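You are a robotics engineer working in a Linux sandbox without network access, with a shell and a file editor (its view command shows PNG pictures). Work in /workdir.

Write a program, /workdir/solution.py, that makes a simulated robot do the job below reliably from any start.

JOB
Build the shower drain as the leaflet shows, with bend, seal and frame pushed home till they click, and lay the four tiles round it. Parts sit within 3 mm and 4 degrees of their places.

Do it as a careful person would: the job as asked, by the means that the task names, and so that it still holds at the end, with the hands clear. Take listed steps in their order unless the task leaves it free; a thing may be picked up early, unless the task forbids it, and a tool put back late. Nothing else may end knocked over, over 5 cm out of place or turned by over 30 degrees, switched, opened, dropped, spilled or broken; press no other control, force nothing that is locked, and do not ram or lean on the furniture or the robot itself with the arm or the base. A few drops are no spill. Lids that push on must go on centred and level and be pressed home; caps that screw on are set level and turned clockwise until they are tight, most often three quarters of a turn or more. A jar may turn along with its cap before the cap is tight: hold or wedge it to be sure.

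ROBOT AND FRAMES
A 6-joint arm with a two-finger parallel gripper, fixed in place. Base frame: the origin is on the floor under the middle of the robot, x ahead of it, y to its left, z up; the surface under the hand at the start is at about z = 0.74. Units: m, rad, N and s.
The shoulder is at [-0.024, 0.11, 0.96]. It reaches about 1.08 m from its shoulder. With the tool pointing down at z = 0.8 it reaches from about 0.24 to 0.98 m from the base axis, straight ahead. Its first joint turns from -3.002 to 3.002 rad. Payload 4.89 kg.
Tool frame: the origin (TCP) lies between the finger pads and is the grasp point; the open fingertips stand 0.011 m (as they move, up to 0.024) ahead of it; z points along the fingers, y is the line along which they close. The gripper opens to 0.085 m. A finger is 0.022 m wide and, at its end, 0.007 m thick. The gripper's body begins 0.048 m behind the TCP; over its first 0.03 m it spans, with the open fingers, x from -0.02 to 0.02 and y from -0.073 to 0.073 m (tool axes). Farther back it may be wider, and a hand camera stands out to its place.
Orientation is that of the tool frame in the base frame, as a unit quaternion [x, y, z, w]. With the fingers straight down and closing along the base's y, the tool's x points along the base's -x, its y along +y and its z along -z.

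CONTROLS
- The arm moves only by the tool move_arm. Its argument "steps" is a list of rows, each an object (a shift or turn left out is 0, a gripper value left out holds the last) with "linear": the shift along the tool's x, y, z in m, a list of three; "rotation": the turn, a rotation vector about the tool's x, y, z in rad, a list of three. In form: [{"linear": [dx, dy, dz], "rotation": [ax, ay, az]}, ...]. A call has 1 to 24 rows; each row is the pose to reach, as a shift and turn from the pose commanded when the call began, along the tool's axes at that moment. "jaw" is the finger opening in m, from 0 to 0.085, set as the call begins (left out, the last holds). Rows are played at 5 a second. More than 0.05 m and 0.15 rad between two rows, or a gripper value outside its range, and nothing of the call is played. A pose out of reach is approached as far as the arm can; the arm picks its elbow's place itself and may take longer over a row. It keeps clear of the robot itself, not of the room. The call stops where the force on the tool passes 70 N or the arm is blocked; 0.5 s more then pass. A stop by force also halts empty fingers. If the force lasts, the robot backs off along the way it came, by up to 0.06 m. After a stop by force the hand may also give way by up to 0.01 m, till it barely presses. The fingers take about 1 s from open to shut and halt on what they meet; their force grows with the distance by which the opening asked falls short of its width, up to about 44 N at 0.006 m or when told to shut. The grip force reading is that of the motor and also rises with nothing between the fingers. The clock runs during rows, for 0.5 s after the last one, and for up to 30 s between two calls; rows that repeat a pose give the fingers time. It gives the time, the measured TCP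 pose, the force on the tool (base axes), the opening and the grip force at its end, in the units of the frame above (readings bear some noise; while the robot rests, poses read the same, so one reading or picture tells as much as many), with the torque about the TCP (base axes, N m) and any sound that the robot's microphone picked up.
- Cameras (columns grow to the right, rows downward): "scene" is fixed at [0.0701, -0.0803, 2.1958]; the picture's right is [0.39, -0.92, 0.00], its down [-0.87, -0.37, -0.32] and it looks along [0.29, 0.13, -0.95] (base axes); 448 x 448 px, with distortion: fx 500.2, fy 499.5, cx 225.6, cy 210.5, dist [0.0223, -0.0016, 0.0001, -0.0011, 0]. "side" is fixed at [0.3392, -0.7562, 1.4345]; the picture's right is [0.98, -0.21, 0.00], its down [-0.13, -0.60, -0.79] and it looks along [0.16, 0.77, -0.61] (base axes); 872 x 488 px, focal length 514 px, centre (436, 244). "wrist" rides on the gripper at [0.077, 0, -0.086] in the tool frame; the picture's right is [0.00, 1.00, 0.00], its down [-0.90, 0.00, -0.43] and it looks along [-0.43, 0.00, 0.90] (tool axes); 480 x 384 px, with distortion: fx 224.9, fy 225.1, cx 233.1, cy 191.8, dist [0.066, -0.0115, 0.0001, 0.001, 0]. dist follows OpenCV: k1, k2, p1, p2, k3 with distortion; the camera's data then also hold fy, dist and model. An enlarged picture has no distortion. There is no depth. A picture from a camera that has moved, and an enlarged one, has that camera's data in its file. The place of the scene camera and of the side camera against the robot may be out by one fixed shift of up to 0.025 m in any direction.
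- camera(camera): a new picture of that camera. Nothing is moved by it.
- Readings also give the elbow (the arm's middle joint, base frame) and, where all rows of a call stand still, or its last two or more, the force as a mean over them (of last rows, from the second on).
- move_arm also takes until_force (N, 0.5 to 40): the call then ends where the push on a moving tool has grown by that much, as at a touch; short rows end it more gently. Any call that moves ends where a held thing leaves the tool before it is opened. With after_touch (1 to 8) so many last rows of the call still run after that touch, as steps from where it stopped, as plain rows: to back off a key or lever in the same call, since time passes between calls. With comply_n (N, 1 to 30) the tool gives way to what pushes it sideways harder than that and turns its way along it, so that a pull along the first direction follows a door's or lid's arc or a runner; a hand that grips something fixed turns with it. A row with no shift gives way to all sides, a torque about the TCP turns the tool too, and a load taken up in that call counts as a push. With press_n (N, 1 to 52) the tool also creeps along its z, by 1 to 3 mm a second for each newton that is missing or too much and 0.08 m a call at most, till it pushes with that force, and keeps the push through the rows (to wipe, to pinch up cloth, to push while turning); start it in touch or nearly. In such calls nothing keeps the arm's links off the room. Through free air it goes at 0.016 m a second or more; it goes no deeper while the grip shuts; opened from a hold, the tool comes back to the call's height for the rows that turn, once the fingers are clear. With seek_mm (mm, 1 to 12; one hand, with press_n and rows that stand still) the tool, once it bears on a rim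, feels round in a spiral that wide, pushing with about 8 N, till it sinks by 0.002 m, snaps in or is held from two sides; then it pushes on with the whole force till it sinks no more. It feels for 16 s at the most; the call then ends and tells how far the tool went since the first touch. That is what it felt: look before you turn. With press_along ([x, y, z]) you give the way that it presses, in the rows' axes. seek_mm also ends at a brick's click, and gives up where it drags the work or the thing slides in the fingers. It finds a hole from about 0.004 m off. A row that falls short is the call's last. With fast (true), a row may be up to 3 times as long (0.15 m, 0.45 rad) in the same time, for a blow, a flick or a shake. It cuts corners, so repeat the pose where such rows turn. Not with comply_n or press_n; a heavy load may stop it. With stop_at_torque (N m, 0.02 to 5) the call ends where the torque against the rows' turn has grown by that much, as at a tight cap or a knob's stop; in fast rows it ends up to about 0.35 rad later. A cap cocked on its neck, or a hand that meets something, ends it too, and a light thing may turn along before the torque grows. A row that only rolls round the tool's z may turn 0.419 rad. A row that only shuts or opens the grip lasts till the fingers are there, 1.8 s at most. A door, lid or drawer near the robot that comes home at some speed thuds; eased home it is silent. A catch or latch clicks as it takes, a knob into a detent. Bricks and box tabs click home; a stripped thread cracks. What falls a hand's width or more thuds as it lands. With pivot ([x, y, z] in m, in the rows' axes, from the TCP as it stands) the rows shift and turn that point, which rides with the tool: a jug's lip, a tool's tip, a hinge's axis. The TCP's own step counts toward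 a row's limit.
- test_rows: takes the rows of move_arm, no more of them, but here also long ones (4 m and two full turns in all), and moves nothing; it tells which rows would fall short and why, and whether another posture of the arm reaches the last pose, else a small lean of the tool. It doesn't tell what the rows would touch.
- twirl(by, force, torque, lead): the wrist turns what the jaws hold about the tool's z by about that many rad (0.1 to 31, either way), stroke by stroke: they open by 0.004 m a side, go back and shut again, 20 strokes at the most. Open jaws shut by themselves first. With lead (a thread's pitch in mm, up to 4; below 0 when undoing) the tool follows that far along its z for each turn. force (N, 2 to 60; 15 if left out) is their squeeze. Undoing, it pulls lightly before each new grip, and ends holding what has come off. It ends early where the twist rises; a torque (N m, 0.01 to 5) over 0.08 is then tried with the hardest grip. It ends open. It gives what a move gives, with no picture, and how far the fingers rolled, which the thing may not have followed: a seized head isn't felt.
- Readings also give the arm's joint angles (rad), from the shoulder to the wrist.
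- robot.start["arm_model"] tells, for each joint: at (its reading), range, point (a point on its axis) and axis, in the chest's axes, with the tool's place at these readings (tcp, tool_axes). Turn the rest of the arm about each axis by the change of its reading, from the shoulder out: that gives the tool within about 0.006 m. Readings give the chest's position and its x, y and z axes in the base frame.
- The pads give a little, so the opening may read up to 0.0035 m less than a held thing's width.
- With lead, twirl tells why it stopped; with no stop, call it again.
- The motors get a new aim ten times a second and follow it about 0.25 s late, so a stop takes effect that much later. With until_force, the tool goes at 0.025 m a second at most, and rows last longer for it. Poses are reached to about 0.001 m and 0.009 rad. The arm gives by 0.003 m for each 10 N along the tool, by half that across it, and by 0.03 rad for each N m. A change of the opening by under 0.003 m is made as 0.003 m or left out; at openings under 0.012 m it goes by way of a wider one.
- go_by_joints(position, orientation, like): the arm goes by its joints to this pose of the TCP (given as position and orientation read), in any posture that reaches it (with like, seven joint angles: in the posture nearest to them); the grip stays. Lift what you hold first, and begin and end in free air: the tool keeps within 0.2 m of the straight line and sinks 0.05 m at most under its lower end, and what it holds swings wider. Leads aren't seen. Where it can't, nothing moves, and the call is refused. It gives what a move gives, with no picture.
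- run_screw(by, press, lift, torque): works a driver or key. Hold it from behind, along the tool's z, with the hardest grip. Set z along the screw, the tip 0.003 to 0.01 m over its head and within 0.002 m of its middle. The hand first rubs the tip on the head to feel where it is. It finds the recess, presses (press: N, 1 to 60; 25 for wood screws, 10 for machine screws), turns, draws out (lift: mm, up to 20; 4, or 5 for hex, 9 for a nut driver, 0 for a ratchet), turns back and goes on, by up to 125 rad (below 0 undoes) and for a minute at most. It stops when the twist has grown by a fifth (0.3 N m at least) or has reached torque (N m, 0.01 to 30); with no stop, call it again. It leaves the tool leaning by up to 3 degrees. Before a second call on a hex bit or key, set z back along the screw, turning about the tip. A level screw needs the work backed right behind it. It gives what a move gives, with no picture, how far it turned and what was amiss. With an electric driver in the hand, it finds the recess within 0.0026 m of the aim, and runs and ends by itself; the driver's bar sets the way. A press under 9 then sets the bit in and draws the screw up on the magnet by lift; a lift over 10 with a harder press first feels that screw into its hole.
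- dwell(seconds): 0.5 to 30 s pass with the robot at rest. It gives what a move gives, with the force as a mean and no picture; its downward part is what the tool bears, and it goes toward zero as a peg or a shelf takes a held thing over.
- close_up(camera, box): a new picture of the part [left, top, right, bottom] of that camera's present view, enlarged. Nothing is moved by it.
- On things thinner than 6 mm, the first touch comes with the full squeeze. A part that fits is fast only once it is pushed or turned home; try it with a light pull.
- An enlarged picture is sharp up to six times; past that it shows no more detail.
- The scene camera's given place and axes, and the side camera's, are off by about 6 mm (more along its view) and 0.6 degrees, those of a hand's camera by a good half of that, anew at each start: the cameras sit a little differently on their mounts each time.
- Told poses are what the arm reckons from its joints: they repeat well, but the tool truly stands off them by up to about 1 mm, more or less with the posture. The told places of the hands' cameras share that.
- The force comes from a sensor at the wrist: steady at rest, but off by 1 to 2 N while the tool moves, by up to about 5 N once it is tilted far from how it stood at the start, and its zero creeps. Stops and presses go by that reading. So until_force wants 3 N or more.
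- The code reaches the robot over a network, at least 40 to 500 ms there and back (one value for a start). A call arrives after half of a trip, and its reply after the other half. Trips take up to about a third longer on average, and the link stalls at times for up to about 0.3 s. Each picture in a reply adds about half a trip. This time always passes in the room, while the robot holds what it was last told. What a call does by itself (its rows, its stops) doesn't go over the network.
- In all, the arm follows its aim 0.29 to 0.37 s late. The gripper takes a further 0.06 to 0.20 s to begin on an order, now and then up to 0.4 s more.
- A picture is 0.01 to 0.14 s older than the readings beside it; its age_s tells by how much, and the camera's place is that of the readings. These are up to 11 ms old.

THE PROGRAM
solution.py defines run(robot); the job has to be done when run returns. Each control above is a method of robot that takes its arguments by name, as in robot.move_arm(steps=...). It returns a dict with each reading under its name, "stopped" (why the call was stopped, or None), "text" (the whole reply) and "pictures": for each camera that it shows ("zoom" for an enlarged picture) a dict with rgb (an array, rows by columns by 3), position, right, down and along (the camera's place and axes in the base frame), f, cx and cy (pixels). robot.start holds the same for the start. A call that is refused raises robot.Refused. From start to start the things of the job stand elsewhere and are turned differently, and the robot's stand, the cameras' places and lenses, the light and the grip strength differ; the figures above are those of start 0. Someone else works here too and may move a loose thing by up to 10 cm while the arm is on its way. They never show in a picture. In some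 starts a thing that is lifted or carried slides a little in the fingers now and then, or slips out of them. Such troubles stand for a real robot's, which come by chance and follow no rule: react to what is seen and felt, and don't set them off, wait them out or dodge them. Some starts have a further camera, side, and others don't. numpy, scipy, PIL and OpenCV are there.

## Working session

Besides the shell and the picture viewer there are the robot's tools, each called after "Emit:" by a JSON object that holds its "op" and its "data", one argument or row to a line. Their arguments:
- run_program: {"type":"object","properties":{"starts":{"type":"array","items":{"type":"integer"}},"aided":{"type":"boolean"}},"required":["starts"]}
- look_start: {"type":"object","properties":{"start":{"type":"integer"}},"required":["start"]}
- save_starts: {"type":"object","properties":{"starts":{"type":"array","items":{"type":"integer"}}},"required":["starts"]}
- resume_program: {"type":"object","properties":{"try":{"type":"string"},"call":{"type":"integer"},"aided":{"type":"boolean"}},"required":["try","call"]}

Start 0 reads:
t: 0.0
position: [0.3851, 0.4176, 1.0521]
orientation: [0.0, 1.0, 0.0, 0.0]
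ft_force: [0.0, 0.0, 0.0]
torque: [0.0, 0.0, 0.0]
opening: 0.0852
grip_force: 0.1
joint angles: [0.653, 0.072, 0.0, 1.731, 1.803, 1.571, 0.653]
elbow: [0.0801, 0.0241, 1.384]
chest position: [0.0001, 0.0001, 0.96]
chest axes: [[1.0, 0.0, 0.0], [0.0, 1.0, 0.0], [0.0, 0.0, 1.0]]
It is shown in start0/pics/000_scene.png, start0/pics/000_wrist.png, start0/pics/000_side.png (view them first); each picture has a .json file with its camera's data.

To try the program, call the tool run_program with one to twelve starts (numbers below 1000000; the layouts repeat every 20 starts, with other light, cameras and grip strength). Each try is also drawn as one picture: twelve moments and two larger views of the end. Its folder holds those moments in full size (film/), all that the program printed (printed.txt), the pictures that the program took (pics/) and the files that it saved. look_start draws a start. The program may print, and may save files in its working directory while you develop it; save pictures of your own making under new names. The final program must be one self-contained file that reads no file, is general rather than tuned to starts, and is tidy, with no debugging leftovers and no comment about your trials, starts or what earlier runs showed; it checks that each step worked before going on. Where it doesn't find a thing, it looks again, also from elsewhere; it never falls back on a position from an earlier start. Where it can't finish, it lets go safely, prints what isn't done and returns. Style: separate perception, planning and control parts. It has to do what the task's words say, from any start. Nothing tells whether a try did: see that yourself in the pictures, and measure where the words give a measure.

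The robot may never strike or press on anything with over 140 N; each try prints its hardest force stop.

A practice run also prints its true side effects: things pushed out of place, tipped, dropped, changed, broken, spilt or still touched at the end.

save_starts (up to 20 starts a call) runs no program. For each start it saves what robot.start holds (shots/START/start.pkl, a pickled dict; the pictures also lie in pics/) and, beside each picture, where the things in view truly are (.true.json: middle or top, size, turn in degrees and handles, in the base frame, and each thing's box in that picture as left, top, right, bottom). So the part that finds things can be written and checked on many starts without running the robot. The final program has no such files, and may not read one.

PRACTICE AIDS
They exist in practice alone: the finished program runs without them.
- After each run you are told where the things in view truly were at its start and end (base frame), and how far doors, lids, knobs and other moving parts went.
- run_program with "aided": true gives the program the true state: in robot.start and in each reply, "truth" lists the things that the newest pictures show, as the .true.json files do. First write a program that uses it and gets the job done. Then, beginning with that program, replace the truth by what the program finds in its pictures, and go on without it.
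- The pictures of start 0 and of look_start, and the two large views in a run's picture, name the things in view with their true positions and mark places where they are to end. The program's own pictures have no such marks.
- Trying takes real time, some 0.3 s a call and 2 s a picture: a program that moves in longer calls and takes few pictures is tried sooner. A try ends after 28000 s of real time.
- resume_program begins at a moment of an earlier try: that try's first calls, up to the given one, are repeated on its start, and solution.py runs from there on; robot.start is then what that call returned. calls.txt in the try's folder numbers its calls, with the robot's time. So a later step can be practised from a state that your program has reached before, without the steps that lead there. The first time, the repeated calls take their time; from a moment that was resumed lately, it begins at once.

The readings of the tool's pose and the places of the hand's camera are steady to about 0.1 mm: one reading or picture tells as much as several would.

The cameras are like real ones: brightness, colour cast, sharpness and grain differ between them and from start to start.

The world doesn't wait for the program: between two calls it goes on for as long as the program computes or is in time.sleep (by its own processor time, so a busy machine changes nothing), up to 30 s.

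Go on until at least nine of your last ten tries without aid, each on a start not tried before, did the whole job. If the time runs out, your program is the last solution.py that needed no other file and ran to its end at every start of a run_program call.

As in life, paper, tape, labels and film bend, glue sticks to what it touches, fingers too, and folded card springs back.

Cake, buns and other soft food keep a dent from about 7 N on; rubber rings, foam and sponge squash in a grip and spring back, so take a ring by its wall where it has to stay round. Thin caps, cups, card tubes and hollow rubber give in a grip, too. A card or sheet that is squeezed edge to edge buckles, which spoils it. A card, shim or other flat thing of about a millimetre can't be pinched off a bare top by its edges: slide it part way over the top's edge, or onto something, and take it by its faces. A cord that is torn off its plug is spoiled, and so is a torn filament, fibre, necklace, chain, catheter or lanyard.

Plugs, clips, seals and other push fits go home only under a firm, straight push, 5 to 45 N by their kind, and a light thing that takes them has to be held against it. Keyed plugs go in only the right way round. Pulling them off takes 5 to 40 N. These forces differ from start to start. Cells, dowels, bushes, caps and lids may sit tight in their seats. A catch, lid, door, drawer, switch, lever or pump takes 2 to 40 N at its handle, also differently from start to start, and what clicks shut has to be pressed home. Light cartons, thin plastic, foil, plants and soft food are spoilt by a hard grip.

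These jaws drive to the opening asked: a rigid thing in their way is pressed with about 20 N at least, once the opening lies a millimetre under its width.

```bash
cd /workdir && ls -laR . | head -50 && cat start0/pics/*.json; nproc; free -g; python3 -c "import cv2, scipy, numpy; print(cv2.__version__, scipy.__version__, numpy.__version__)"; python3 --version
```

```text
.:
total 16
drwxr-xr-x  4 agent agent 4096 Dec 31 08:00 .
drwxr-xr-x 22 root  root  4096 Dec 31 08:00 ..
drwxr-xr-x  2 agent agent 4096 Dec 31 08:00 pics
drwxr-xr-x  3 agent agent 4096 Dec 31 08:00 start0

./pics:
total 8
drwxr-xr-x 2 agent agent 4096 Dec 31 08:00 .
drwxr-xr-x 4 agent agent 4096 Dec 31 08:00 ..

./start0:
total 12
drwxr-xr-x 3 agent agent 4096 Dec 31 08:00 .
drwxr-xr-x 4 agent agent 4096 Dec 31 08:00 ..
drwxr-xr-x 2 agent agent 4096 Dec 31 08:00 pics

./start0/pics:
total 1104
drwxr-xr-x 2 agent agent   4096 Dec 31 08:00 .
drwxr-xr-x 3 agent agent   4096 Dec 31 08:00 ..
-rw-r--r-- 1 agent agent    278 Jan  1  1970 000_scene.json
-rw-r--r-- 1 agent agent 269337 Jan  1  1970 000_scene.png
-rw-r--r-- 1 agent agent    199 Jan  1  1970 000_side.json
-rw-r--r-- 1 agent agent 582330 Jan  1  1970 000_side.png
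-rw-r--r-- 1 agent agent    266 Jan  1  1970 000_wrist.json
-rw-r--r-- 1 agent agent 250487 Jan  1  1970 000_wrist.png
{"position": [0.0701, -0.0803, 2.1958], "right": [0.3947, -0.9188, 0.0], "down": [-0.8713, -0.3743, -0.3172], "along": [0.2915, 0.1252, -0.9483], "f": 500.2, "cx": 225.6, "cy": 210.5, "fy": 499.5, "dist": [0.0223, -0.0016, 0.0001, -0.0011, 0], "model": "radial", "age_s": 0.047}{"position": [0.3392, -0.7562, 1.4345], "right": [0.9786, -0.2058, 0.0], "down": [-0.1266, -0.6017, -0.7886], "along": [0.1623, 0.7717, -0.6149], "f": 514.1, "cx": 436.0, "cy": 244.0, "age_s": 0.091}{"position": [0.308, 0.4182, 1.1383], "right": [-0.0, 1.0, 0.001], "down": [0.9036, -0.0005, 0.4286], "along": [0.4285, 0.0009, -0.9036], "f": 224.9, "cx": 233.1, "cy": 191.8, "fy": 225.1, "dist": [0.066, -0.0115, 0.0001, 0.001, 0], "model": "radial", "age_s": 0.03}2
               total        used        free      shared  buff/cache   available
Mem:               3           0           3           0           0           3
Swap:              0           0           0
4.12.0 1.16.1 2.3.5
Python 3.13.15
```

View /workdir/start0/pics/000_scene.png

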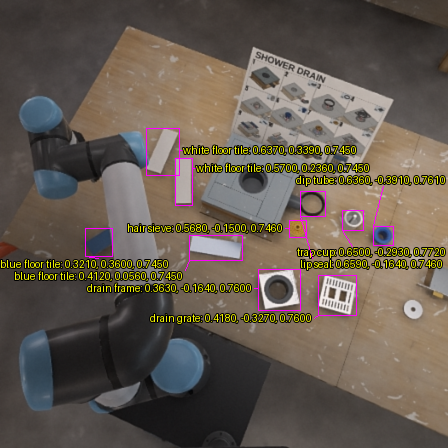

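View /workdir/start0/pics/000_wrist.png

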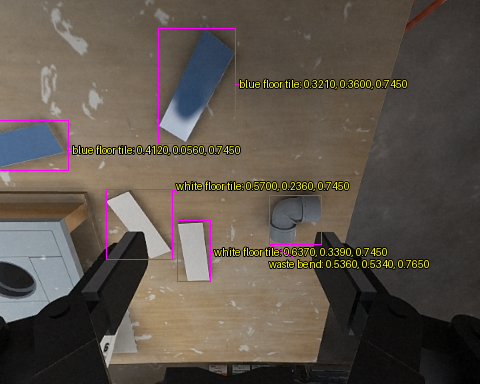

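View /workdir/start0/pics/000_side.png

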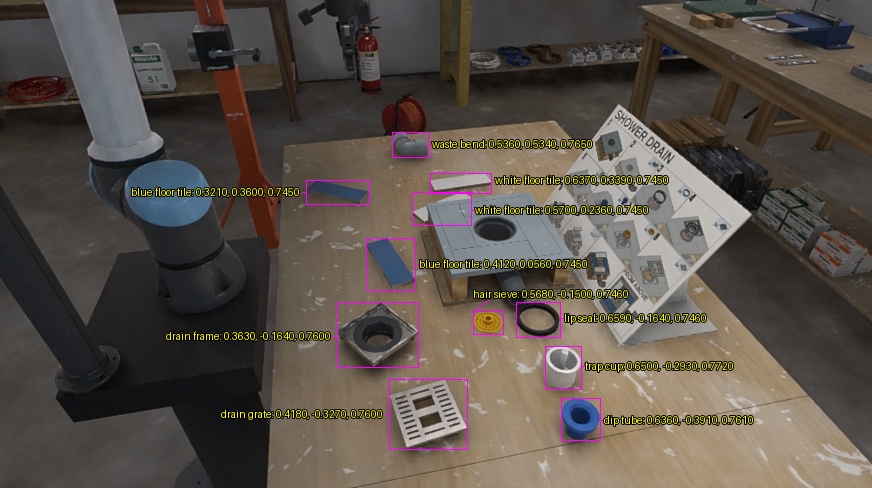

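Emit:
{"op": "save_starts", "data": {
  "starts": [0,1,2,3,4,5,6,7,8,9,10,11,12,13,14,15,16,17,18,19]
}}

```text
shots/0: start.pkl, pics/000_scene.true.json, pics/000_wrist.true.json, pics/000_side.true.json
shots/1: start.pkl, pics/000_scene.true.json, pics/000_wrist.true.json, pics/000_side.true.json
shots/2: start.pkl, pics/000_scene.true.json, pics/000_wrist.true.json, pics/000_side.true.json
shots/3: start.pkl, pics/000_scene.true.json, pics/000_wrist.true.json, pics/000_side.true.json
shots/4: start.pkl, pics/000_scene.true.json, pics/000_wrist.true.json, pics/000_side.true.json
shots/5: start.pkl, pics/000_scene.true.json, pics/000_wrist.true.json, pics/000_side.true.json
shots/6: start.pkl, pics/000_scene.true.json, pics/000_wrist.true.json, pics/000_side.true.json
shots/7: start.pkl, pics/000_scene.true.json, pics/000_wrist.true.json, pics/000_side.true.json
shots/8: start.pkl, pics/000_scene.true.json, pics/000_wrist.true.json, pics/000_side.true.json
shots/9: start.pkl, pics/000_scene.true.json, pics/000_wrist.true.json, pics/000_side.true.json
shots/10: start.pkl, pics/000_scene.true.json, pics/000_wrist.true.json, pics/000_side.true.json
shots/11: start.pkl, pics/000_scene.true.json, pics/000_wrist.true.json, pics/000_side.true.json
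shots/12: start.pkl, pics/000_scene.true.json, pics/000_wrist.true.json, pics/000_side.true.json
shots/13: start.pkl, pics/000_scene.true.json, pics/000_wrist.true.json, pics/000_side.true.json
shots/14: start.pkl, pics/000_scene.true.json, pics/000_wrist.true.json, pics/000_side.true.json
shots/15: start.pkl, pics/000_scene.true.json, pics/000_wrist.true.json, pics/000_side.true.json
shots/16: start.pkl, pics/000_scene.true.json, pics/000_wrist.true.json, pics/000_side.true.json
shots/17: start.pkl, pics/000_scene.true.json, pics/000_wrist.true.json, pics/000_side.true.json
shots/18: start.pkl, pics/000_scene.true.json, pics/000_wrist.true.json, pics/000_side.true.json
shots/19: start.pkl, pics/000_scene.true.json, pics/000_wrist.true.json, pics/000_side.true.json
```

```bash
cd /workdir && cat > solution.py <<'E'
import numpy as np, pprint
from PIL import Image
def run(robot):
    s=robot.start
    for k,v in s.items():
        if k!='pictures': print(k, v)
    print({k:list(v.keys()) for k,v in s['pictures'].items()})
    r=robot.close_up(camera='scene', box=[225,40,400,215])
    print(r['text'])
    print({k:(v if k!='rgb' else v.shape) for k,v in r['pictures']['zoom'].items()})
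    for b in ([235,45,315,125],[305,70,395,160],[225,100,305,180],[290,120,380,210],[190,135,320,265]):
        robot.close_up(camera='scene', box=b)
    robot.close_up(camera='side', box=[400,170,620,330])
    robot.close_up(camera='side', box=[540,95,760,350])
E
```

```text
(no output)
```

Emit:
{"op": "run_program", "data": {
  "starts": [0],
  "aided": true
}}

```text
start 0: the program ran to its end; ended at 1 s after 8 calls; force stops 0; side effects: none; picture: runs/002_start0/film.png
truly, at the start (base frame, m): trap cup middle [0.65, -0.293, 0.772], turned 42.0 degrees; dip tube middle [0.636, -0.391, 0.761], turned 81.0 degrees; hair sieve middle [0.568, -0.15, 0.746], turned -88.0 degrees; drain grate middle [0.418, -0.327, 0.76], turned -82.0 degrees; blue floor tile middle [0.321, 0.36, 0.745], turned -32.0 degrees; white floor tile middle [0.57, 0.236, 0.745], turned 25.0 degrees; blue floor tile middle [0.412, 0.056, 0.745], turned 104.0 degrees; white floor tile middle [0.637, 0.339, 0.745], turned 3.0 degrees; waste bend middle [0.536, 0.534, 0.765], turned 48.0 degrees; lip seal middle [0.659, -0.164, 0.746], turned -95.0 degrees; drain frame middle [0.363, -0.164, 0.76], turned -58.0 degrees
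truly, at the end (base frame, m): trap cup middle [0.65, -0.293, 0.772], turned 42.0 degrees; dip tube middle [0.636, -0.391, 0.761], turned 81.0 degrees; hair sieve middle [0.568, -0.15, 0.746], turned -88.0 degrees; drain grate middle [0.418, -0.327, 0.76], turned -82.0 degrees; blue floor tile middle [0.321, 0.36, 0.745], turned -32.0 degrees; white floor tile middle [0.57, 0.236, 0.745], turned 25.0 degrees; blue floor tile middle [0.412, 0.056, 0.745], turned 104.0 degrees; white floor tile middle [0.637, 0.339, 0.745], turned 3.0 degrees; waste bend middle [0.536, 0.534, 0.765], turned 48.0 degrees; lip seal middle [0.659, -0.164, 0.746], turned -95.0 degrees; drain frame middle [0.363, -0.164, 0.76], turned -58.0 degrees
, 0.752]}, {'name': 'drain grate', 'centre': [0.418, -0.327, 0.76], 'size': [0.094, 0.094, 0.005], 'yaw': -82.0, 'tilt': 0, 'foot_top_z': [0.758, 0.763]}, {'name': 'blue floor tile', 'centre': [0.321, 0.36, 0.745], 'size': [0.153, 0.05, 0.01], 'yaw': -32.0, 'tilt': 0, 'foot_top_z': [0.74, 0.75]}, {'name': 'white floor tile', 'centre': [0.57, 0.236, 0.745], 'size': [0.153, 0.05, 0.01], 'yaw': 25.0, 'tilt': 0, 'foot_top_z': [0.74, 0.75]}, {'name': 'blue floor tile', 'centre': [0.412, 0.056, 0.745], 'size': [0.153, 0.05, 0.01], 'yaw': 104.0, 'tilt': 0, 'foot_top_z': [0.74, 0.75]}, {'name': 'white floor tile', 'centre': [0.637, 0.339, 0.745], 'size': [0.153, 0.05, 0.01], 'yaw': 3.0, 'tilt': 0, 'foot_top_z': [0.74, 0.75]}, {'name': 'waste bend', 'centre': [0.536, 0.534, 0.765], 'size': [0.05, 0.085, 0.085], 'yaw': 48.0, 'tilt': 90, 'foot_top_z': [0.74, 0.79]}, {'name': 'lip seal', 'centre': [0.659, -0.164, 0.746], 'size': [0.08, 0.08, 0.012], 'yaw': -95.0, 'tilt': 0, 'foot_top_z': [0.74, 0.752]}, {'name': 'drain frame', 'centre': [0.363, -0.164, 0.76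], 'size': [0.105, 0.105, 0.04], 'yaw': -58.0, 'tilt': 0, 'foot_top_z': [0.74, 0.78]}]
arm_model {'at': [0.6531, 0.07138, 0.0, 1.73067, 1.8024, 1.57045, 0.65275], 'range': [[-2.96706, 2.96706], [-1.65806, 1.95477], [0.0, 0.0], [0.03491, 2.86234], [-1.15192, 4.76475], [-2.96706, 2.96706], [-3.05433, 3.05433]], 'point': [[0.06, 0.0, 0.0], [-0.0239, 0.1096, 0.0], [-0.0239, 0.1096, 0.0], [0.0798, 0.024, 0.4239], [0.3828, 0.2558, 0.3341], [0.3057, 0.3567, 0.3341], [0.3851, 0.4175, 0.2341]], 'axis': [[0.0, 0.0, 1.0], [-0.6076, 0.7942, 0.0], [0.0, 0.0, 0.0], [-0.6076, 0.7942, 0.0], [0.6076, -0.7942, 0.0], [-0.7942, -0.6076, -0.0004], [0.0001, 0.0005, -1.0]], 'slides': [False, False, False, False, False, False, False], 'tcp': [0.3851, 0.4176, 0.0921], 'tool_axes': [[-1.0, -0.0004, -0.0001], [-0.0004, 1.0, 0.0005], [0.0001, 0.0005, -1.0]]}
{'scene': ['position', 'right', 'down', 'along', 'f', 'cx', 'cy', 'fy', 'dist', 'model', 'age_s', 'rgb'], 'wrist': ['position', 'right', 'down', 'along', 'f', 'cx', 'cy', 'fy', 'dist', 'model', 'age_s', 'rgb'], 'side': ['position', 'right', 'down', 'along', 'f', 'cx', 'cy', 'age_s', 'rgb']}
2.56 times; it has an f, cx and cy of its own
{'position': array([ 0.0701, -0.0803,  2.1958]), 'right': array([ 0.3947, -0.9188,  0.    ]), 'down': array([-0.8713, -0.3743, -0.3172]), 'along': array([ 0.2915,  0.1252, -0.9483]), 'f': 1282.2, 'cx': 1.5, 'cy': 436.4, 'age_s': 0.081, 'rgb': (448, 448, 3)}
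```

```bash
cd /workdir && ls -R runs/002_start0; cat runs/002_start0/printed.txt; cat runs/002_start0/calls.txt; cat shots/0/pics/000_scene.true.json
```

```text
runs/002_start0:
calls.txt
film
film.png
pics
printed.txt
solution.py

runs/002_start0/film:
00_0s.png
01_0s.png
02_0s.png
03_0s.png
04_0s.png
05_0s.png
06_1s.png
07_1s.png
08_1s.png
09_1s.png
10_1s.png
11_1s.png

runs/002_start0/pics:
000_scene.json
000_scene.png
000_side.json
000_side.png
000_wrist.json
000_wrist.png
001_zoom.json
001_zoom.png
002_zoom.json
002_zoom.png
003_zoom.json
003_zoom.png
004_zoom.json
004_zoom.png
005_zoom.json
005_zoom.png
006_zoom.json
006_zoom.png
007_zoom.json
007_zoom.png
008_zoom.json
008_zoom.png
stopped None
text t: 0.0
position: [0.3851, 0.4176, 1.0521]
orientation: [0.0, 1.0, 0.0, 0.0]
ft_force: [0.0, 0.0, 0.0]
torque: [0.0, 0.0, 0.0]
opening: 0.0852
grip_force: 0.1
joint angles: [0.653, 0.072, 0.0, 1.731, 1.803, 1.571, 0.653]
elbow: [0.0801, 0.0241, 1.384]
chest position: [0.0001, 0.0001, 0.96]
chest axes: [[1.0, 0.0, 0.0], [0.0, 1.0, 0.0], [0.0, 0.0, 1.0]]
t 0.0
position [0.3851, 0.4176, 1.0521]
orientation [0.0, 1.0, 0.0, 0.0]
ft_force [0.0, 0.0, 0.0]
torque [0.0, 0.0, 0.0]
opening 0.0852
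grip_force 0.1
joint angles [0.653, 0.072, 0.0, 1.731, 1.803, 1.571, 0.653]
elbow [0.0801, 0.0241, 1.384]
chest position [0.0001, 0.0001, 0.96]
chest axes [[1.0, 0.0, 0.0], [0.0, 1.0, 0.0], [0.0, 0.0, 1.0]]
truth [{'name': 'trap cup', 'centre': [0.65, -0.293, 0.772], 'size': [0.055, 0.055, 0.065], 'yaw': 42.0, 'tilt': 0, 'foot_top_z': [0.74, 0.805]}, {'name': 'dip tube', 'centre': [0.636, -0.391, 0.761], 'size': [0.055, 0.055, 0.042], 'yaw': 81.0, 'tilt': 0, 'foot_top_z': [0.74, 0.782]}, {'name': 'hair sieve', 'centre': [0.568, -0.15, 0.746], 'size': [0.054, 0.054, 0.012], 'yaw': -88.0, 'tilt': 0, 'foot_top_z': [0.74, 0.752]}, {'name': 'drain grate', 'centre': [0.418, -0.327, 0.76], 'size': [0.094, 0.094, 0.005], 'yaw': -82.0, 'tilt': 0, 'foot_top_z': [0.758, 0.763]}, {'name': 'blue floor tile', 'centre': [0.321, 0.36, 0.745], 'size': [0.153, 0.05, 0.01], 'yaw': -32.0, 'tilt': 0, 'foot_top_z': [0.74, 0.75]}, {'name': 'white floor tile', 'centre': [0.57, 0.236, 0.745], 'size': [0.153, 0.05, 0.01], 'yaw': 25.0, 'tilt': 0, 'foot_top_z': [0.74, 0.75]}, {'name': 'blue floor tile', 'centre': [0.412, 0.056, 0.745], 'size': [0.153, 0.05, 0.01], 'yaw': 104.0, 'tilt': 0, 'foot_top_z': [0.74, 0.75]}, {'name': 'white floor tile', 'centre': [0.637, 0.339, 0.745], 'size': [0.153, 0.05, 0.01], 'yaw': 3.0, 'tilt': 0, 'foot_top_z': [0.74, 0.75]}, {'name': 'waste bend', 'centre': [0.536, 0.534, 0.765], 'size': [0.05, 0.085, 0.085], 'yaw': 48.0, 'tilt': 90, 'foot_top_z': [0.74, 0.79]}, {'name': 'lip seal', 'centre': [0.659, -0.164, 0.746], 'size': [0.08, 0.08, 0.012], 'yaw': -95.0, 'tilt': 0, 'foot_top_z': [0.74, 0.752]}, {'name': 'drain frame', 'centre': [0.363, -0.164, 0.76], 'size': [0.105, 0.105, 0.04], 'yaw': -58.0, 'tilt': 0, 'foot_top_z': [0.74, 0.78]}]
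arm_model {'at': [0.6531, 0.07138, 0.0, 1.73067, 1.8024, 1.57045, 0.65275], 'range': [[-2.96706, 2.96706], [-1.65806, 1.95477], [0.0, 0.0], [0.03491, 2.86234], [-1.15192, 4.76475], [-2.96706, 2.96706], [-3.05433, 3.05433]], 'point': [[0.06, 0.0, 0.0], [-0.0239, 0.1096, 0.0], [-0.0239, 0.1096, 0.0], [0.0798, 0.024, 0.4239], [0.3828, 0.2558, 0.3341], [0.3057, 0.3567, 0.3341], [0.3851, 0.4175, 0.2341]], 'axis': [[0.0, 0.0, 1.0], [-0.6076, 0.7942, 0.0], [0.0, 0.0, 0.0], [-0.6076, 0.7942, 0.0], [0.6076, -0.7942, 0.0], [-0.7942, -0.6076, -0.0004], [0.0001, 0.0005, -1.0]], 'slides': [False, False, False, False, False, False, False], 'tcp': [0.3851, 0.4176, 0.0921], 'tool_axes': [[-1.0, -0.0004, -0.0001], [-0.0004, 1.0, 0.0005], [0.0001, 0.0005, -1.0]]}
{'scene': ['position', 'right', 'down', 'along', 'f', 'cx', 'cy', 'fy', 'dist', 'model', 'age_s', 'rgb'], 'wrist': ['position', 'right', 'down', 'along', 'f', 'cx', 'cy', 'fy', 'dist', 'model', 'age_s', 'rgb'], 'side': ['position', 'right', 'down', 'along', 'f', 'cx', 'cy', 'age_s', 'rgb']}
2.56 times; it has an f, cx and cy of its own
{'position': array([ 0.0701, -0.0803,  2.1958]), 'right': array([ 0.3947, -0.9188,  0.    ]), 'down': array([-0.8713, -0.3743, -0.3172]), 'along': array([ 0.2915,  0.1252, -0.9483]), 'f': 1282.2, 'cx': 1.5, 'cy': 436.4, 'age_s': 0.081, 'rgb': (448, 448, 3)}
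1 0.1 s close_up
2 0.3 s close_up
3 0.4 s close_up
4 0.6 s close_up
5 0.7 s close_up
6 0.8 s close_up
7 1.0 s close_up
8 1.2 s close_up
{"time_s": 0.0, "things": [{"name": "trap cup", "centre": [0.65, -0.293, 0.772], "size": [0.055, 0.055, 0.065], "yaw": 42.0, "tilt": 0, "foot_top_z": [0.74, 0.805], "box": [342, 210, 363, 230]}, {"name": "dip tube", "centre": [0.636, -0.391, 0.761], "size": [0.055, 0.055, 0.042], "yaw": 81.0, "tilt": 0, "foot_top_z": [0.74, 0.782], "box": [373, 226, 393, 245]}, {"name": "hair sieve", "centre": [0.568, -0.15, 0.746], "size": [0.054, 0.054, 0.012], "yaw": -88.0, "tilt": 0, "foot_top_z": [0.74, 0.752], "box": [289, 220, 306, 237]}, {"name": "drain grate", "centre": [0.418, -0.327, 0.76], "size": [0.094, 0.094, 0.005], "yaw": -82.0, "tilt": 0, "foot_top_z": [0.758, 0.763], "box": [318, 275, 356, 315]}, {"name": "blue floor tile", "centre": [0.321, 0.36, 0.745], "size": [0.153, 0.05, 0.01], "yaw": -32.0, "tilt": 0, "foot_top_z": [0.74, 0.75], "box": [85, 228, 112, 256]}, {"name": "white floor tile", "centre": [0.57, 0.236, 0.745], "size": [0.153, 0.05, 0.01], "yaw": 25.0, "tilt": 0, "foot_top_z": [0.74, 0.75], "box": [175, 158, 192, 205]}, {"name": "blue floor tile", "centre": [0.412, 0.056, 0.745], "size": [0.153, 0.05, 0.01], "yaw": 104.0, "tilt": 0, "foot_top_z": [0.74, 0.75], "box": [189, 235, 242, 260]}, {"name": "white floor tile", "centre": [0.637, 0.339, 0.745], "size": [0.153, 0.05, 0.01], "yaw": 3.0, "tilt": 0, "foot_top_z": [0.74, 0.75], "box": [146, 128, 179, 175]}, {"name": "waste bend", "centre": [0.536, 0.534, 0.765], "size": [0.05, 0.085, 0.085], "yaw": 48.0, "tilt": 90, "foot_top_z": [0.74, 0.79]}, {"name": "lip seal", "centre": [0.659, -0.164, 0.746], "size": [0.08, 0.08, 0.012], "yaw": -95.0, "tilt": 0, "foot_top_z": [0.74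, 0.752], "box": [300, 191, 325, 216]}, {"name": "drain frame", "centre": [0.363, -0.164, 0.76], "size": [0.105, 0.105, 0.04], "yaw": -58.0, "tilt": 0, "foot_top_z": [0.74, 0.78], "box": [258, 269, 300, 310]}]}
```

View /workdir/runs/002_start0/film.png

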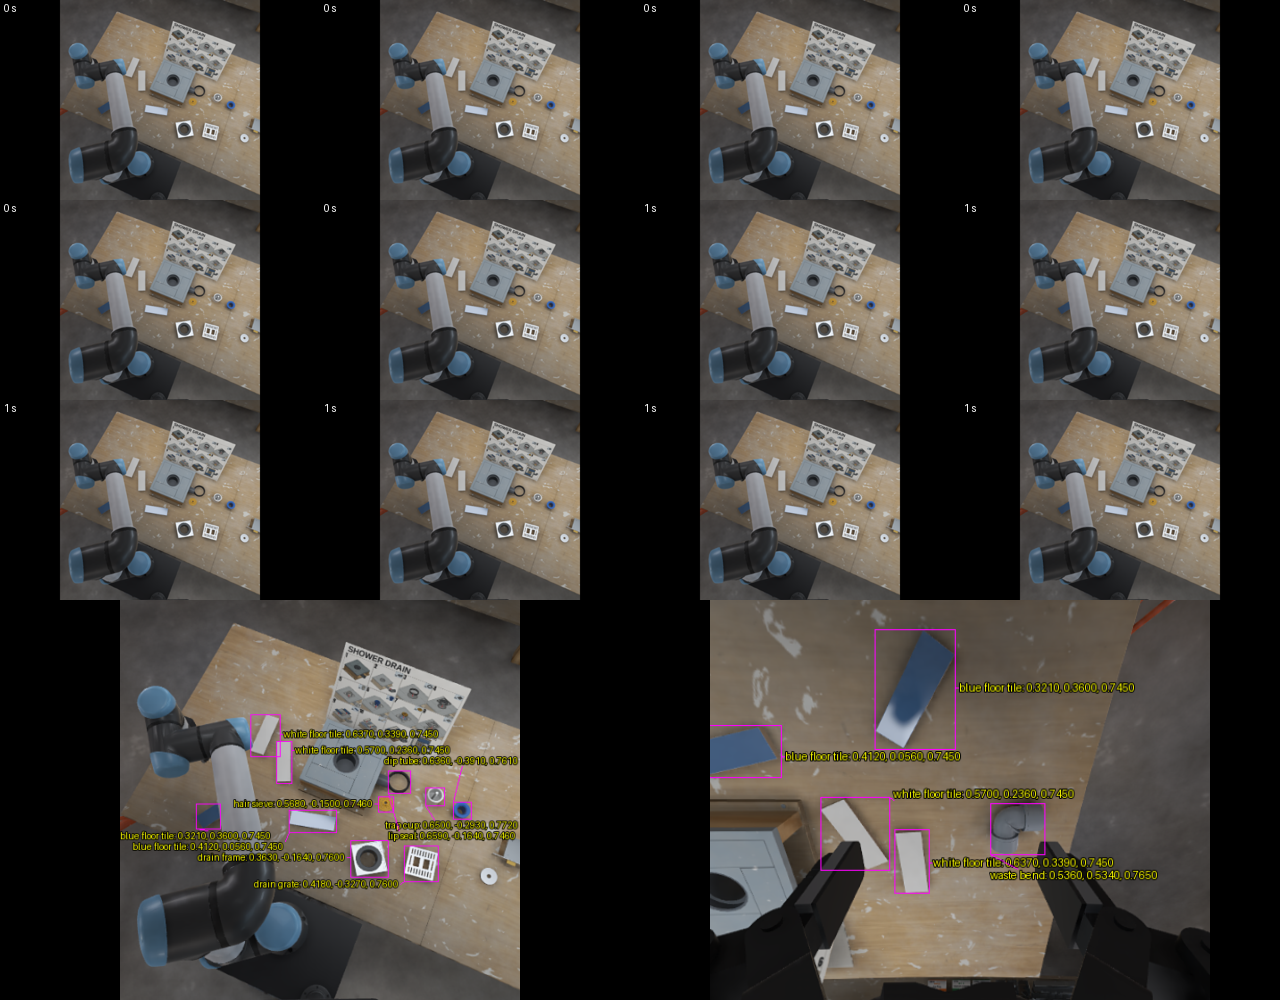

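```bash
cd /workdir && mkdir -p tools tmp && cat > tools/mont.py <<'E'
import sys
from PIL import Image, ImageDraw
def mont(files, out, cols=3, scale=1.0, label=True):
    ims=[Image.open(f).convert('RGB') for f in files]
    ims=[i.resize((int(i.width*scale),int(i.height*scale)),Image.LANCZOS) for i in ims]
    w=max(i.width for i in ims); h=max(i.height for i in ims)
    rows=(len(ims)+cols-1)//cols
    M=Image.new('RGB',(w*cols,h*rows))
    d=ImageDraw.Draw(M)
    for k,i in enumerate(ims):
        M.paste(i,((k%cols)*w,(k//cols)*h))
        if label: d.text(((k%cols)*w+2,(k//cols)*h+2),'/'.join(files[k].split('/')[-3:]).replace('/pics',''),fill=(255,255,0))
    M.save(out)
if __name__=='__main__':
    mont(sys.argv[4:],sys.argv[1],int(sys.argv[2]),float(sys.argv[3]))
E
python3 tools/mont.py tmp/a.png 2 1.7 runs/002_start0/pics/00[2-5]_zoom.png;python3 tools/mont.py tmp/b.png 2 1.2 runs/002_start0/pics/00[1678]_zoom.png
```

```text
(no output)
```

View /workdir/tmp/a.png

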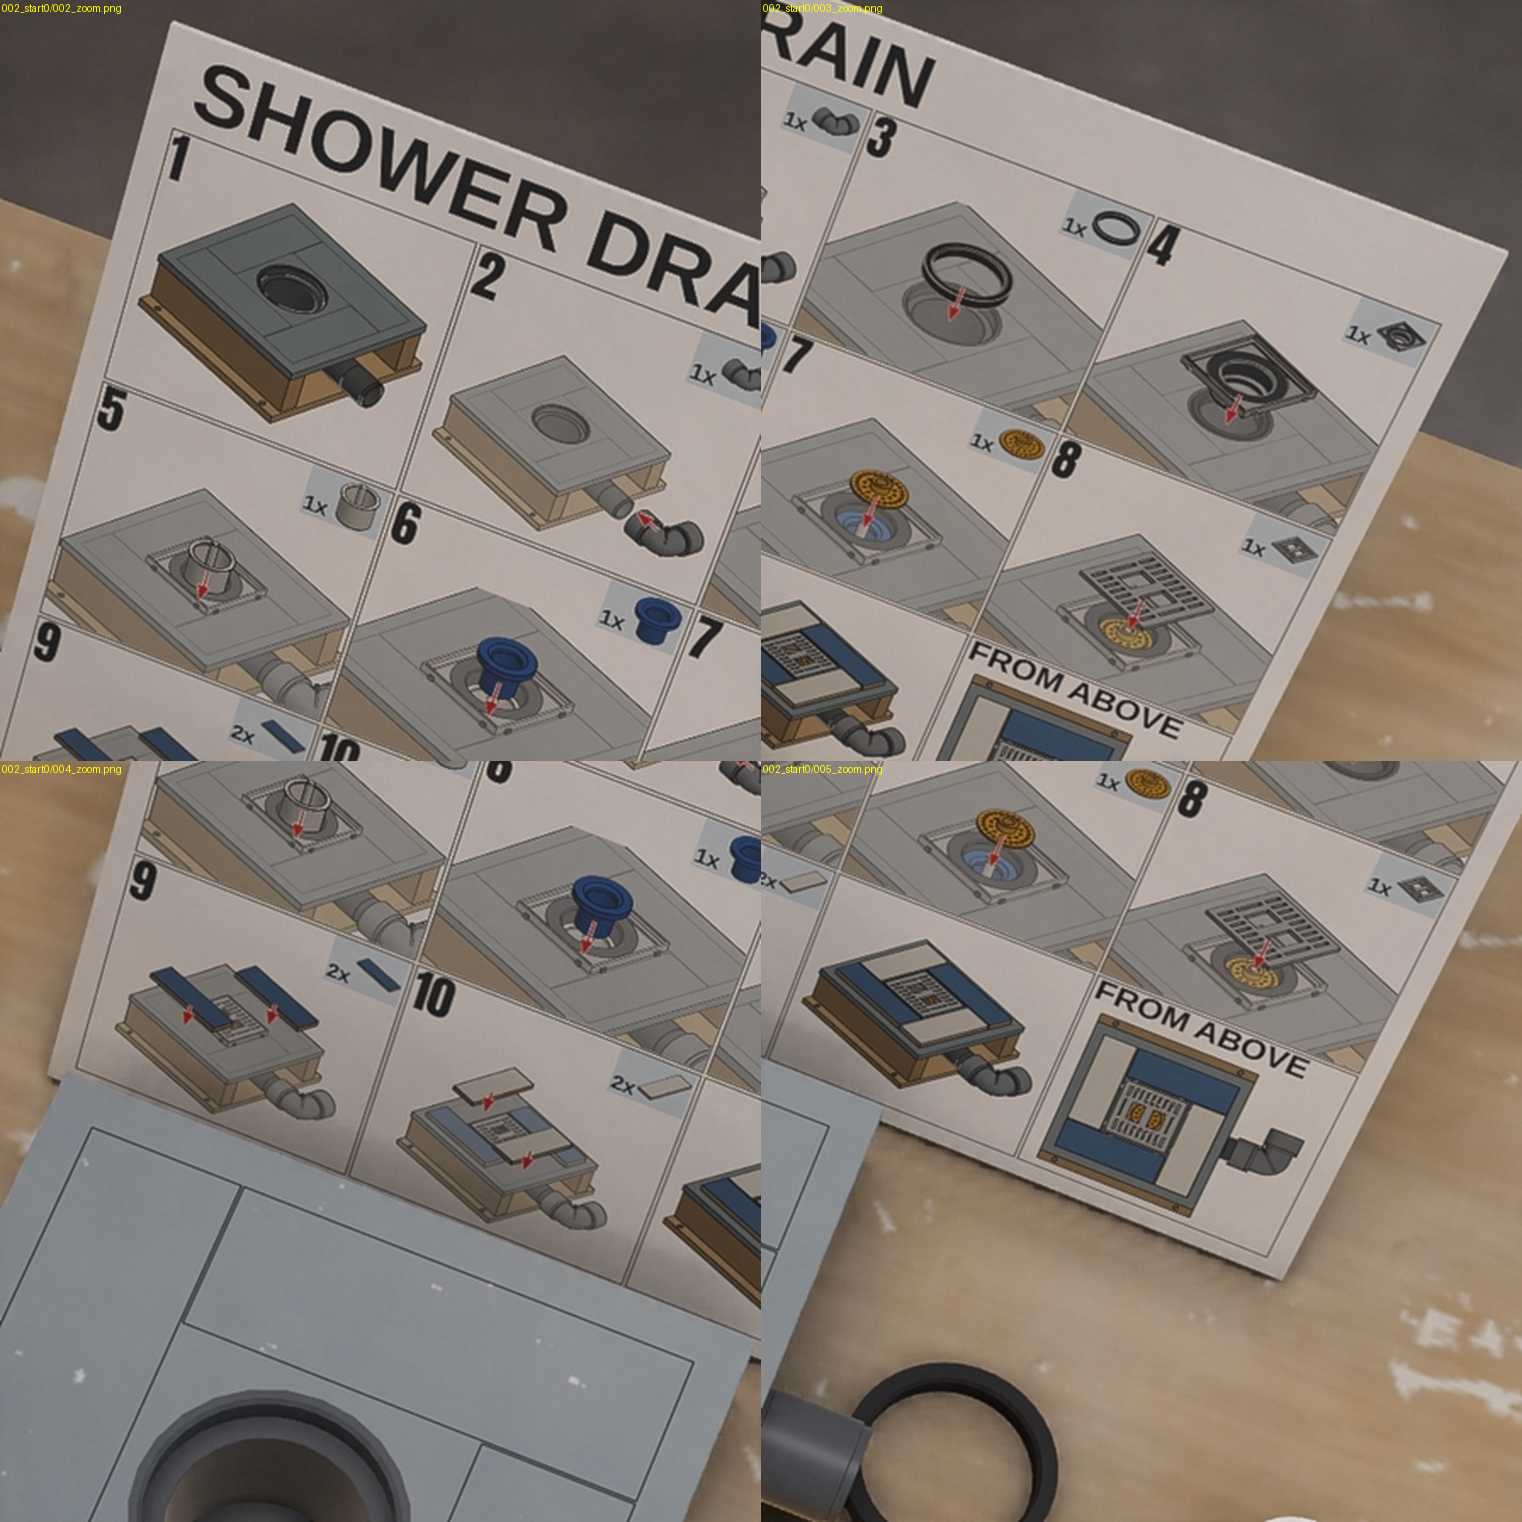

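View /workdir/tmp/b.png

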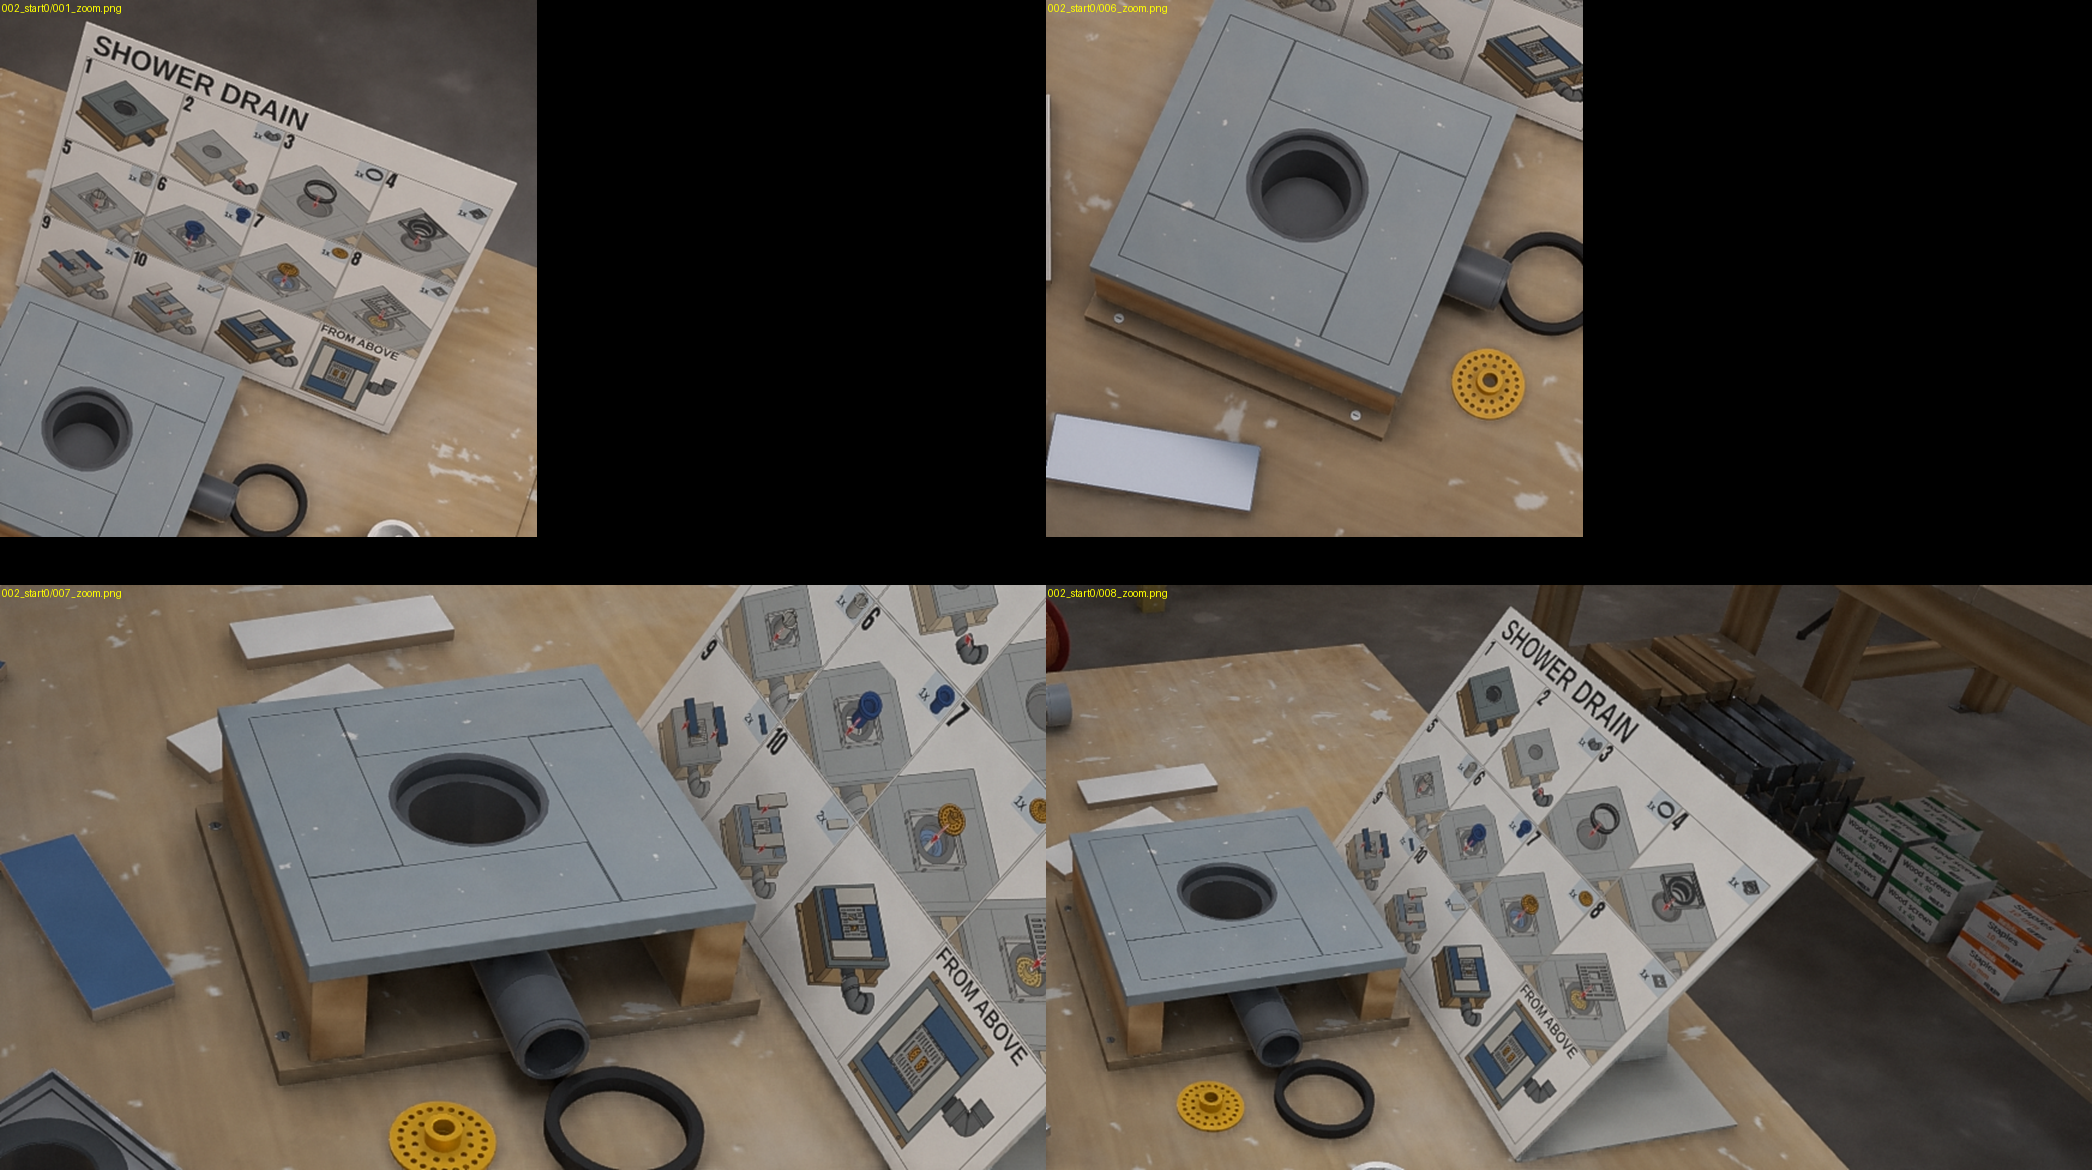

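```bash
cd /workdir && cat > tmp/m.py <<'E'
import pickle, numpy as np, json
from PIL import Image
import sys; sys.path.insert(0,'tools')
from mont import mont
for s in range(20):
    d=pickle.load(open(f'shots/{s}/start.pkl','rb'))
    P=d['pictures']
    print(s,d['position'],d['orientation'],np.round(d['joint angles'],2),d['chest position'],list(P), P['scene']['position'],P['scene']['along'],P['scene']['f'],P['wrist']['f'],P['wrist']['rgb'].shape,P['scene']['rgb'].shape)
mont([f'shots/{s}/pics/000_scene.png' for s in range(10)],'tmp/a.png',4,1.0)
mont([f'shots/{s}/pics/000_scene.png' for s in range(10,20)],'tmp/b.png',4,1.0)
E
python3 tmp/m.py
```

```text
0 [0.3851, 0.4176, 1.0521] [0.0, 1.0, 0.0, 0.0] [0.65 0.07 0.   1.73 1.8  1.57 0.65] [0.0001, 0.0001, 0.96] ['scene', 'wrist', 'side'] [ 0.0701 -0.0803  2.1958] [ 0.2915  0.1252 -0.9483] 500.2 224.9 (384, 480, 3) (448, 448, 3)
1 [0.6064, 0.0092, 1.0602] [0.0, 1.0, 0.0, 0.001] [-0.23  0.11  0.    1.67  1.78  1.57 -0.23] [-0.0, 0.0001, 0.9598] ['scene', 'wrist', 'side'] [0.8116 0.238  1.8674] [-0.2826 -0.1314 -0.9502] 334.7 224.9 (384, 480, 3) (448, 448, 3)
2 [0.5592, 0.0372, 1.0579] [0.001, 1.0, 0.0, 0.0] [-0.2  -0.    0.    1.79  1.79  1.57 -0.2 ] [0.0001, 0.0, 0.96] ['scene', 'wrist', 'side'] [ 0.252  -0.1916  2.2134] [ 0.2515  0.1495 -0.9562] 436.5 224.9 (384, 480, 3) (448, 448, 3)
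3 [0.3109, -0.4099, 1.0785] [0.0, 1.0, 0.001, -0.001] [-1.3  -0.06  0.    1.79  1.73  1.57 -1.3 ] [-0.0, 0.0, 0.9601] ['scene', 'wrist', 'side'] [ 0.2781 -0.0944  1.8696] [ 0.2613 -0.1833 -0.9477] 364.8 224.9 (384, 480, 3) (448, 448, 3)
4 [0.4064, 0.4302, 1.1024] [-0.001, 1.0, 0.0, 0.0] [0.65 0.11 0.   1.56 1.67 1.57 0.65] [0.0001, -0.0001, 0.9601] ['scene', 'wrist', 'side'] [0.6856 0.2016 1.9298] [-0.1452 -0.1322 -0.9805] 388.1 224.9 (384, 480, 3) (448, 448, 3)
5 [0.5242, 0.215, 1.0675] [0.0, 1.0, 0.0, 0.0] [0.17 0.02 0.   1.74 1.76 1.57 0.17] [-0.0001, 0.0001, 0.9599] ['scene', 'wrist', 'side'] [ 0.0045 -0.022   2.2277] [ 0.2417  0.1089 -0.9642] 490.1 224.9 (384, 480, 3) (448, 448, 3)
6 [0.5526, -0.0454, 1.0703] [0.001, 1.0, 0.0, 0.0] [-0.37 -0.02  0.    1.78  1.76  1.57 -0.36] [-0.0001, 0.0001, 0.96] ['scene', 'wrist', 'side'] [0.6915 0.1154 1.9422] [-0.1114 -0.0106 -0.9937] 343.3 224.9 (384, 480, 3) (448, 448, 3)
7 [0.5499, 0.0969, 1.023] [0.0, 1.0, 0.0, 0.0] [-0.08  0.02  0.    1.86  1.88  1.57 -0.08] [-0.0002, 0.0, 0.9598] ['scene', 'wrist', 'side'] [0.4322 0.0514 1.9461] [ 0.2209  0.0875 -0.9714] 328.3 224.9 (384, 480, 3) (448, 448, 3)
8 [0.5668, 0.0163, 1.0206] [-0.001, 1.0, 0.0, -0.001] [-0.24  0.04  0.    1.85  1.88  1.57 -0.24] [-0.0, -0.0001, 0.96] ['scene', 'wrist', 'side'] [0.23   0.5954 2.1692] [ 0.2104 -0.2515 -0.9447] 583.7 224.9 (384, 480, 3) (448, 448, 3)
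9 [0.4719, -0.3908, 1.0441] [0.0, 1.0, 0.0, 0.0] [-1.    0.17  0.    1.64  1.81  1.57 -1.  ] [0.0, 0.0, 0.9599] ['scene', 'wrist', 'side'] [0.2951 0.2357 1.8858] [ 0.2336 -0.157  -0.9596] 429.0 224.9 (384, 480, 3) (448, 448, 3)
10 [0.5334, 0.1737, 1.0124] [0.0, 1.0, 0.0, 0.0] [0.08 0.04 0.   1.87 1.91 1.57 0.08] [-0.0001, -0.0002, 0.96] ['scene', 'wrist', 'side'] [ 0.1075 -0.0821  2.2539] [ 0.254   0.0842 -0.9635] 479.1 224.9 (384, 480, 3) (448, 448, 3)
11 [0.4832, -0.358, 1.0685] [0.0, 1.0, 0.0, 0.0] [-0.95  0.12  0.    1.63  1.75  1.57 -0.95] [0.0001, 0.0, 0.9601] ['scene', 'wrist', 'side'] [0.3923 0.1061 1.924 ] [ 0.1144 -0.048  -0.9923] 402.8 224.9 (384, 480, 3) (448, 448, 3)
12 [0.3483, -0.3427, 1.0404] [-0.001, 1.0, 0.0, 0.0] [-1.18 -0.12  0.    1.95  1.83  1.57 -1.18] [0.0001, 0.0001, 0.9601] ['scene', 'wrist', 'side'] [0.3635 0.0113 1.9095] [ 0.2048  0.0658 -0.9766] 380.2 224.9 (384, 480, 3) (448, 448, 3)
13 [0.5828, 0.0273, 1.07] [0.0, 1.0, 0.0, 0.0] [-0.21  0.05  0.    1.71  1.76  1.57 -0.21] [0.0002, 0.0, 0.9601] ['scene', 'wrist', 'side'] [ 0.1702 -0.0404  2.2219] [ 0.324   0.0504 -0.9447] 483.5 224.9 (384, 480, 3) (448, 448, 3)
14 [0.501, 0.1374, 1.0744] [0.0, 1.0, 0.0, 0.0] [ 0.01 -0.1   0.    1.84  1.74  1.57  0.01] [-0.0001, -0.0002, 0.9601] ['scene', 'wrist', 'side'] [ 0.6569 -0.3529  1.8298] [-0.093   0.3129 -0.9452] 375.4 224.9 (384, 480, 3) (448, 448, 3)
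15 [0.5022, -0.3774, 1.1113] [0.0, 1.0, 0.0, 0.0] [-0.94  0.18  0.    1.46  1.64  1.57 -0.94] [0.0001, 0.0001, 0.96] ['scene', 'wrist', 'side'] [0.3445 0.2292 1.8972] [ 0.2149 -0.1649 -0.9626] 408.9 224.9 (384, 480, 3) (448, 448, 3)
16 [0.5531, 0.0891, 1.058] [0.0, 1.0, 0.0, 0.0] [-0.09  0.    0.    1.79  1.79  1.57 -0.09] [0.0, -0.0001, 0.96] ['scene', 'wrist', 'side'] [ 0.274  -0.0755  2.2362] [ 0.1646  0.0828 -0.9829] 527.0 224.9 (384, 480, 3) (448, 448, 3)
17 [0.5257, -0.3162, 1.078] [-0.001, 1.0, 0.0, 0.0] [-0.84  0.14  0.    1.59  1.73  1.57 -0.84] [0.0001, -0.0001, 0.96] ['scene', 'wrist', 'side'] [0.269  0.3399 1.8999] [ 0.1786 -0.1977 -0.9639] 369.1 224.9 (384, 480, 3) (448, 448, 3)
18 [0.3066, 0.3189, 1.0307] [0.0, 1.0, 0.0, 0.001] [ 0.57 -0.24  0.    2.07  1.83  1.57  0.57] [0.0001, 0.0002, 0.9602] ['scene', 'wrist', 'side'] [0.4203 0.1107 1.9337] [ 0.1399 -0.0285 -0.9898] 383.3 224.9 (384, 480, 3) (448, 448, 3)
19 [0.4189, 0.178, 1.1202] [0.0, 1.0, 0.0, 0.0] [ 0.12 -0.27  0.    1.86  1.59  1.57  0.12] [-0.0001, -0.0001, 0.9601] ['scene', 'wrist', 'side'] [ 0.4804 -0.057   1.868 ] [ 0.0641  0.1362 -0.9886] 370.6 224.9 (384, 480, 3) (448, 448, 3)
```

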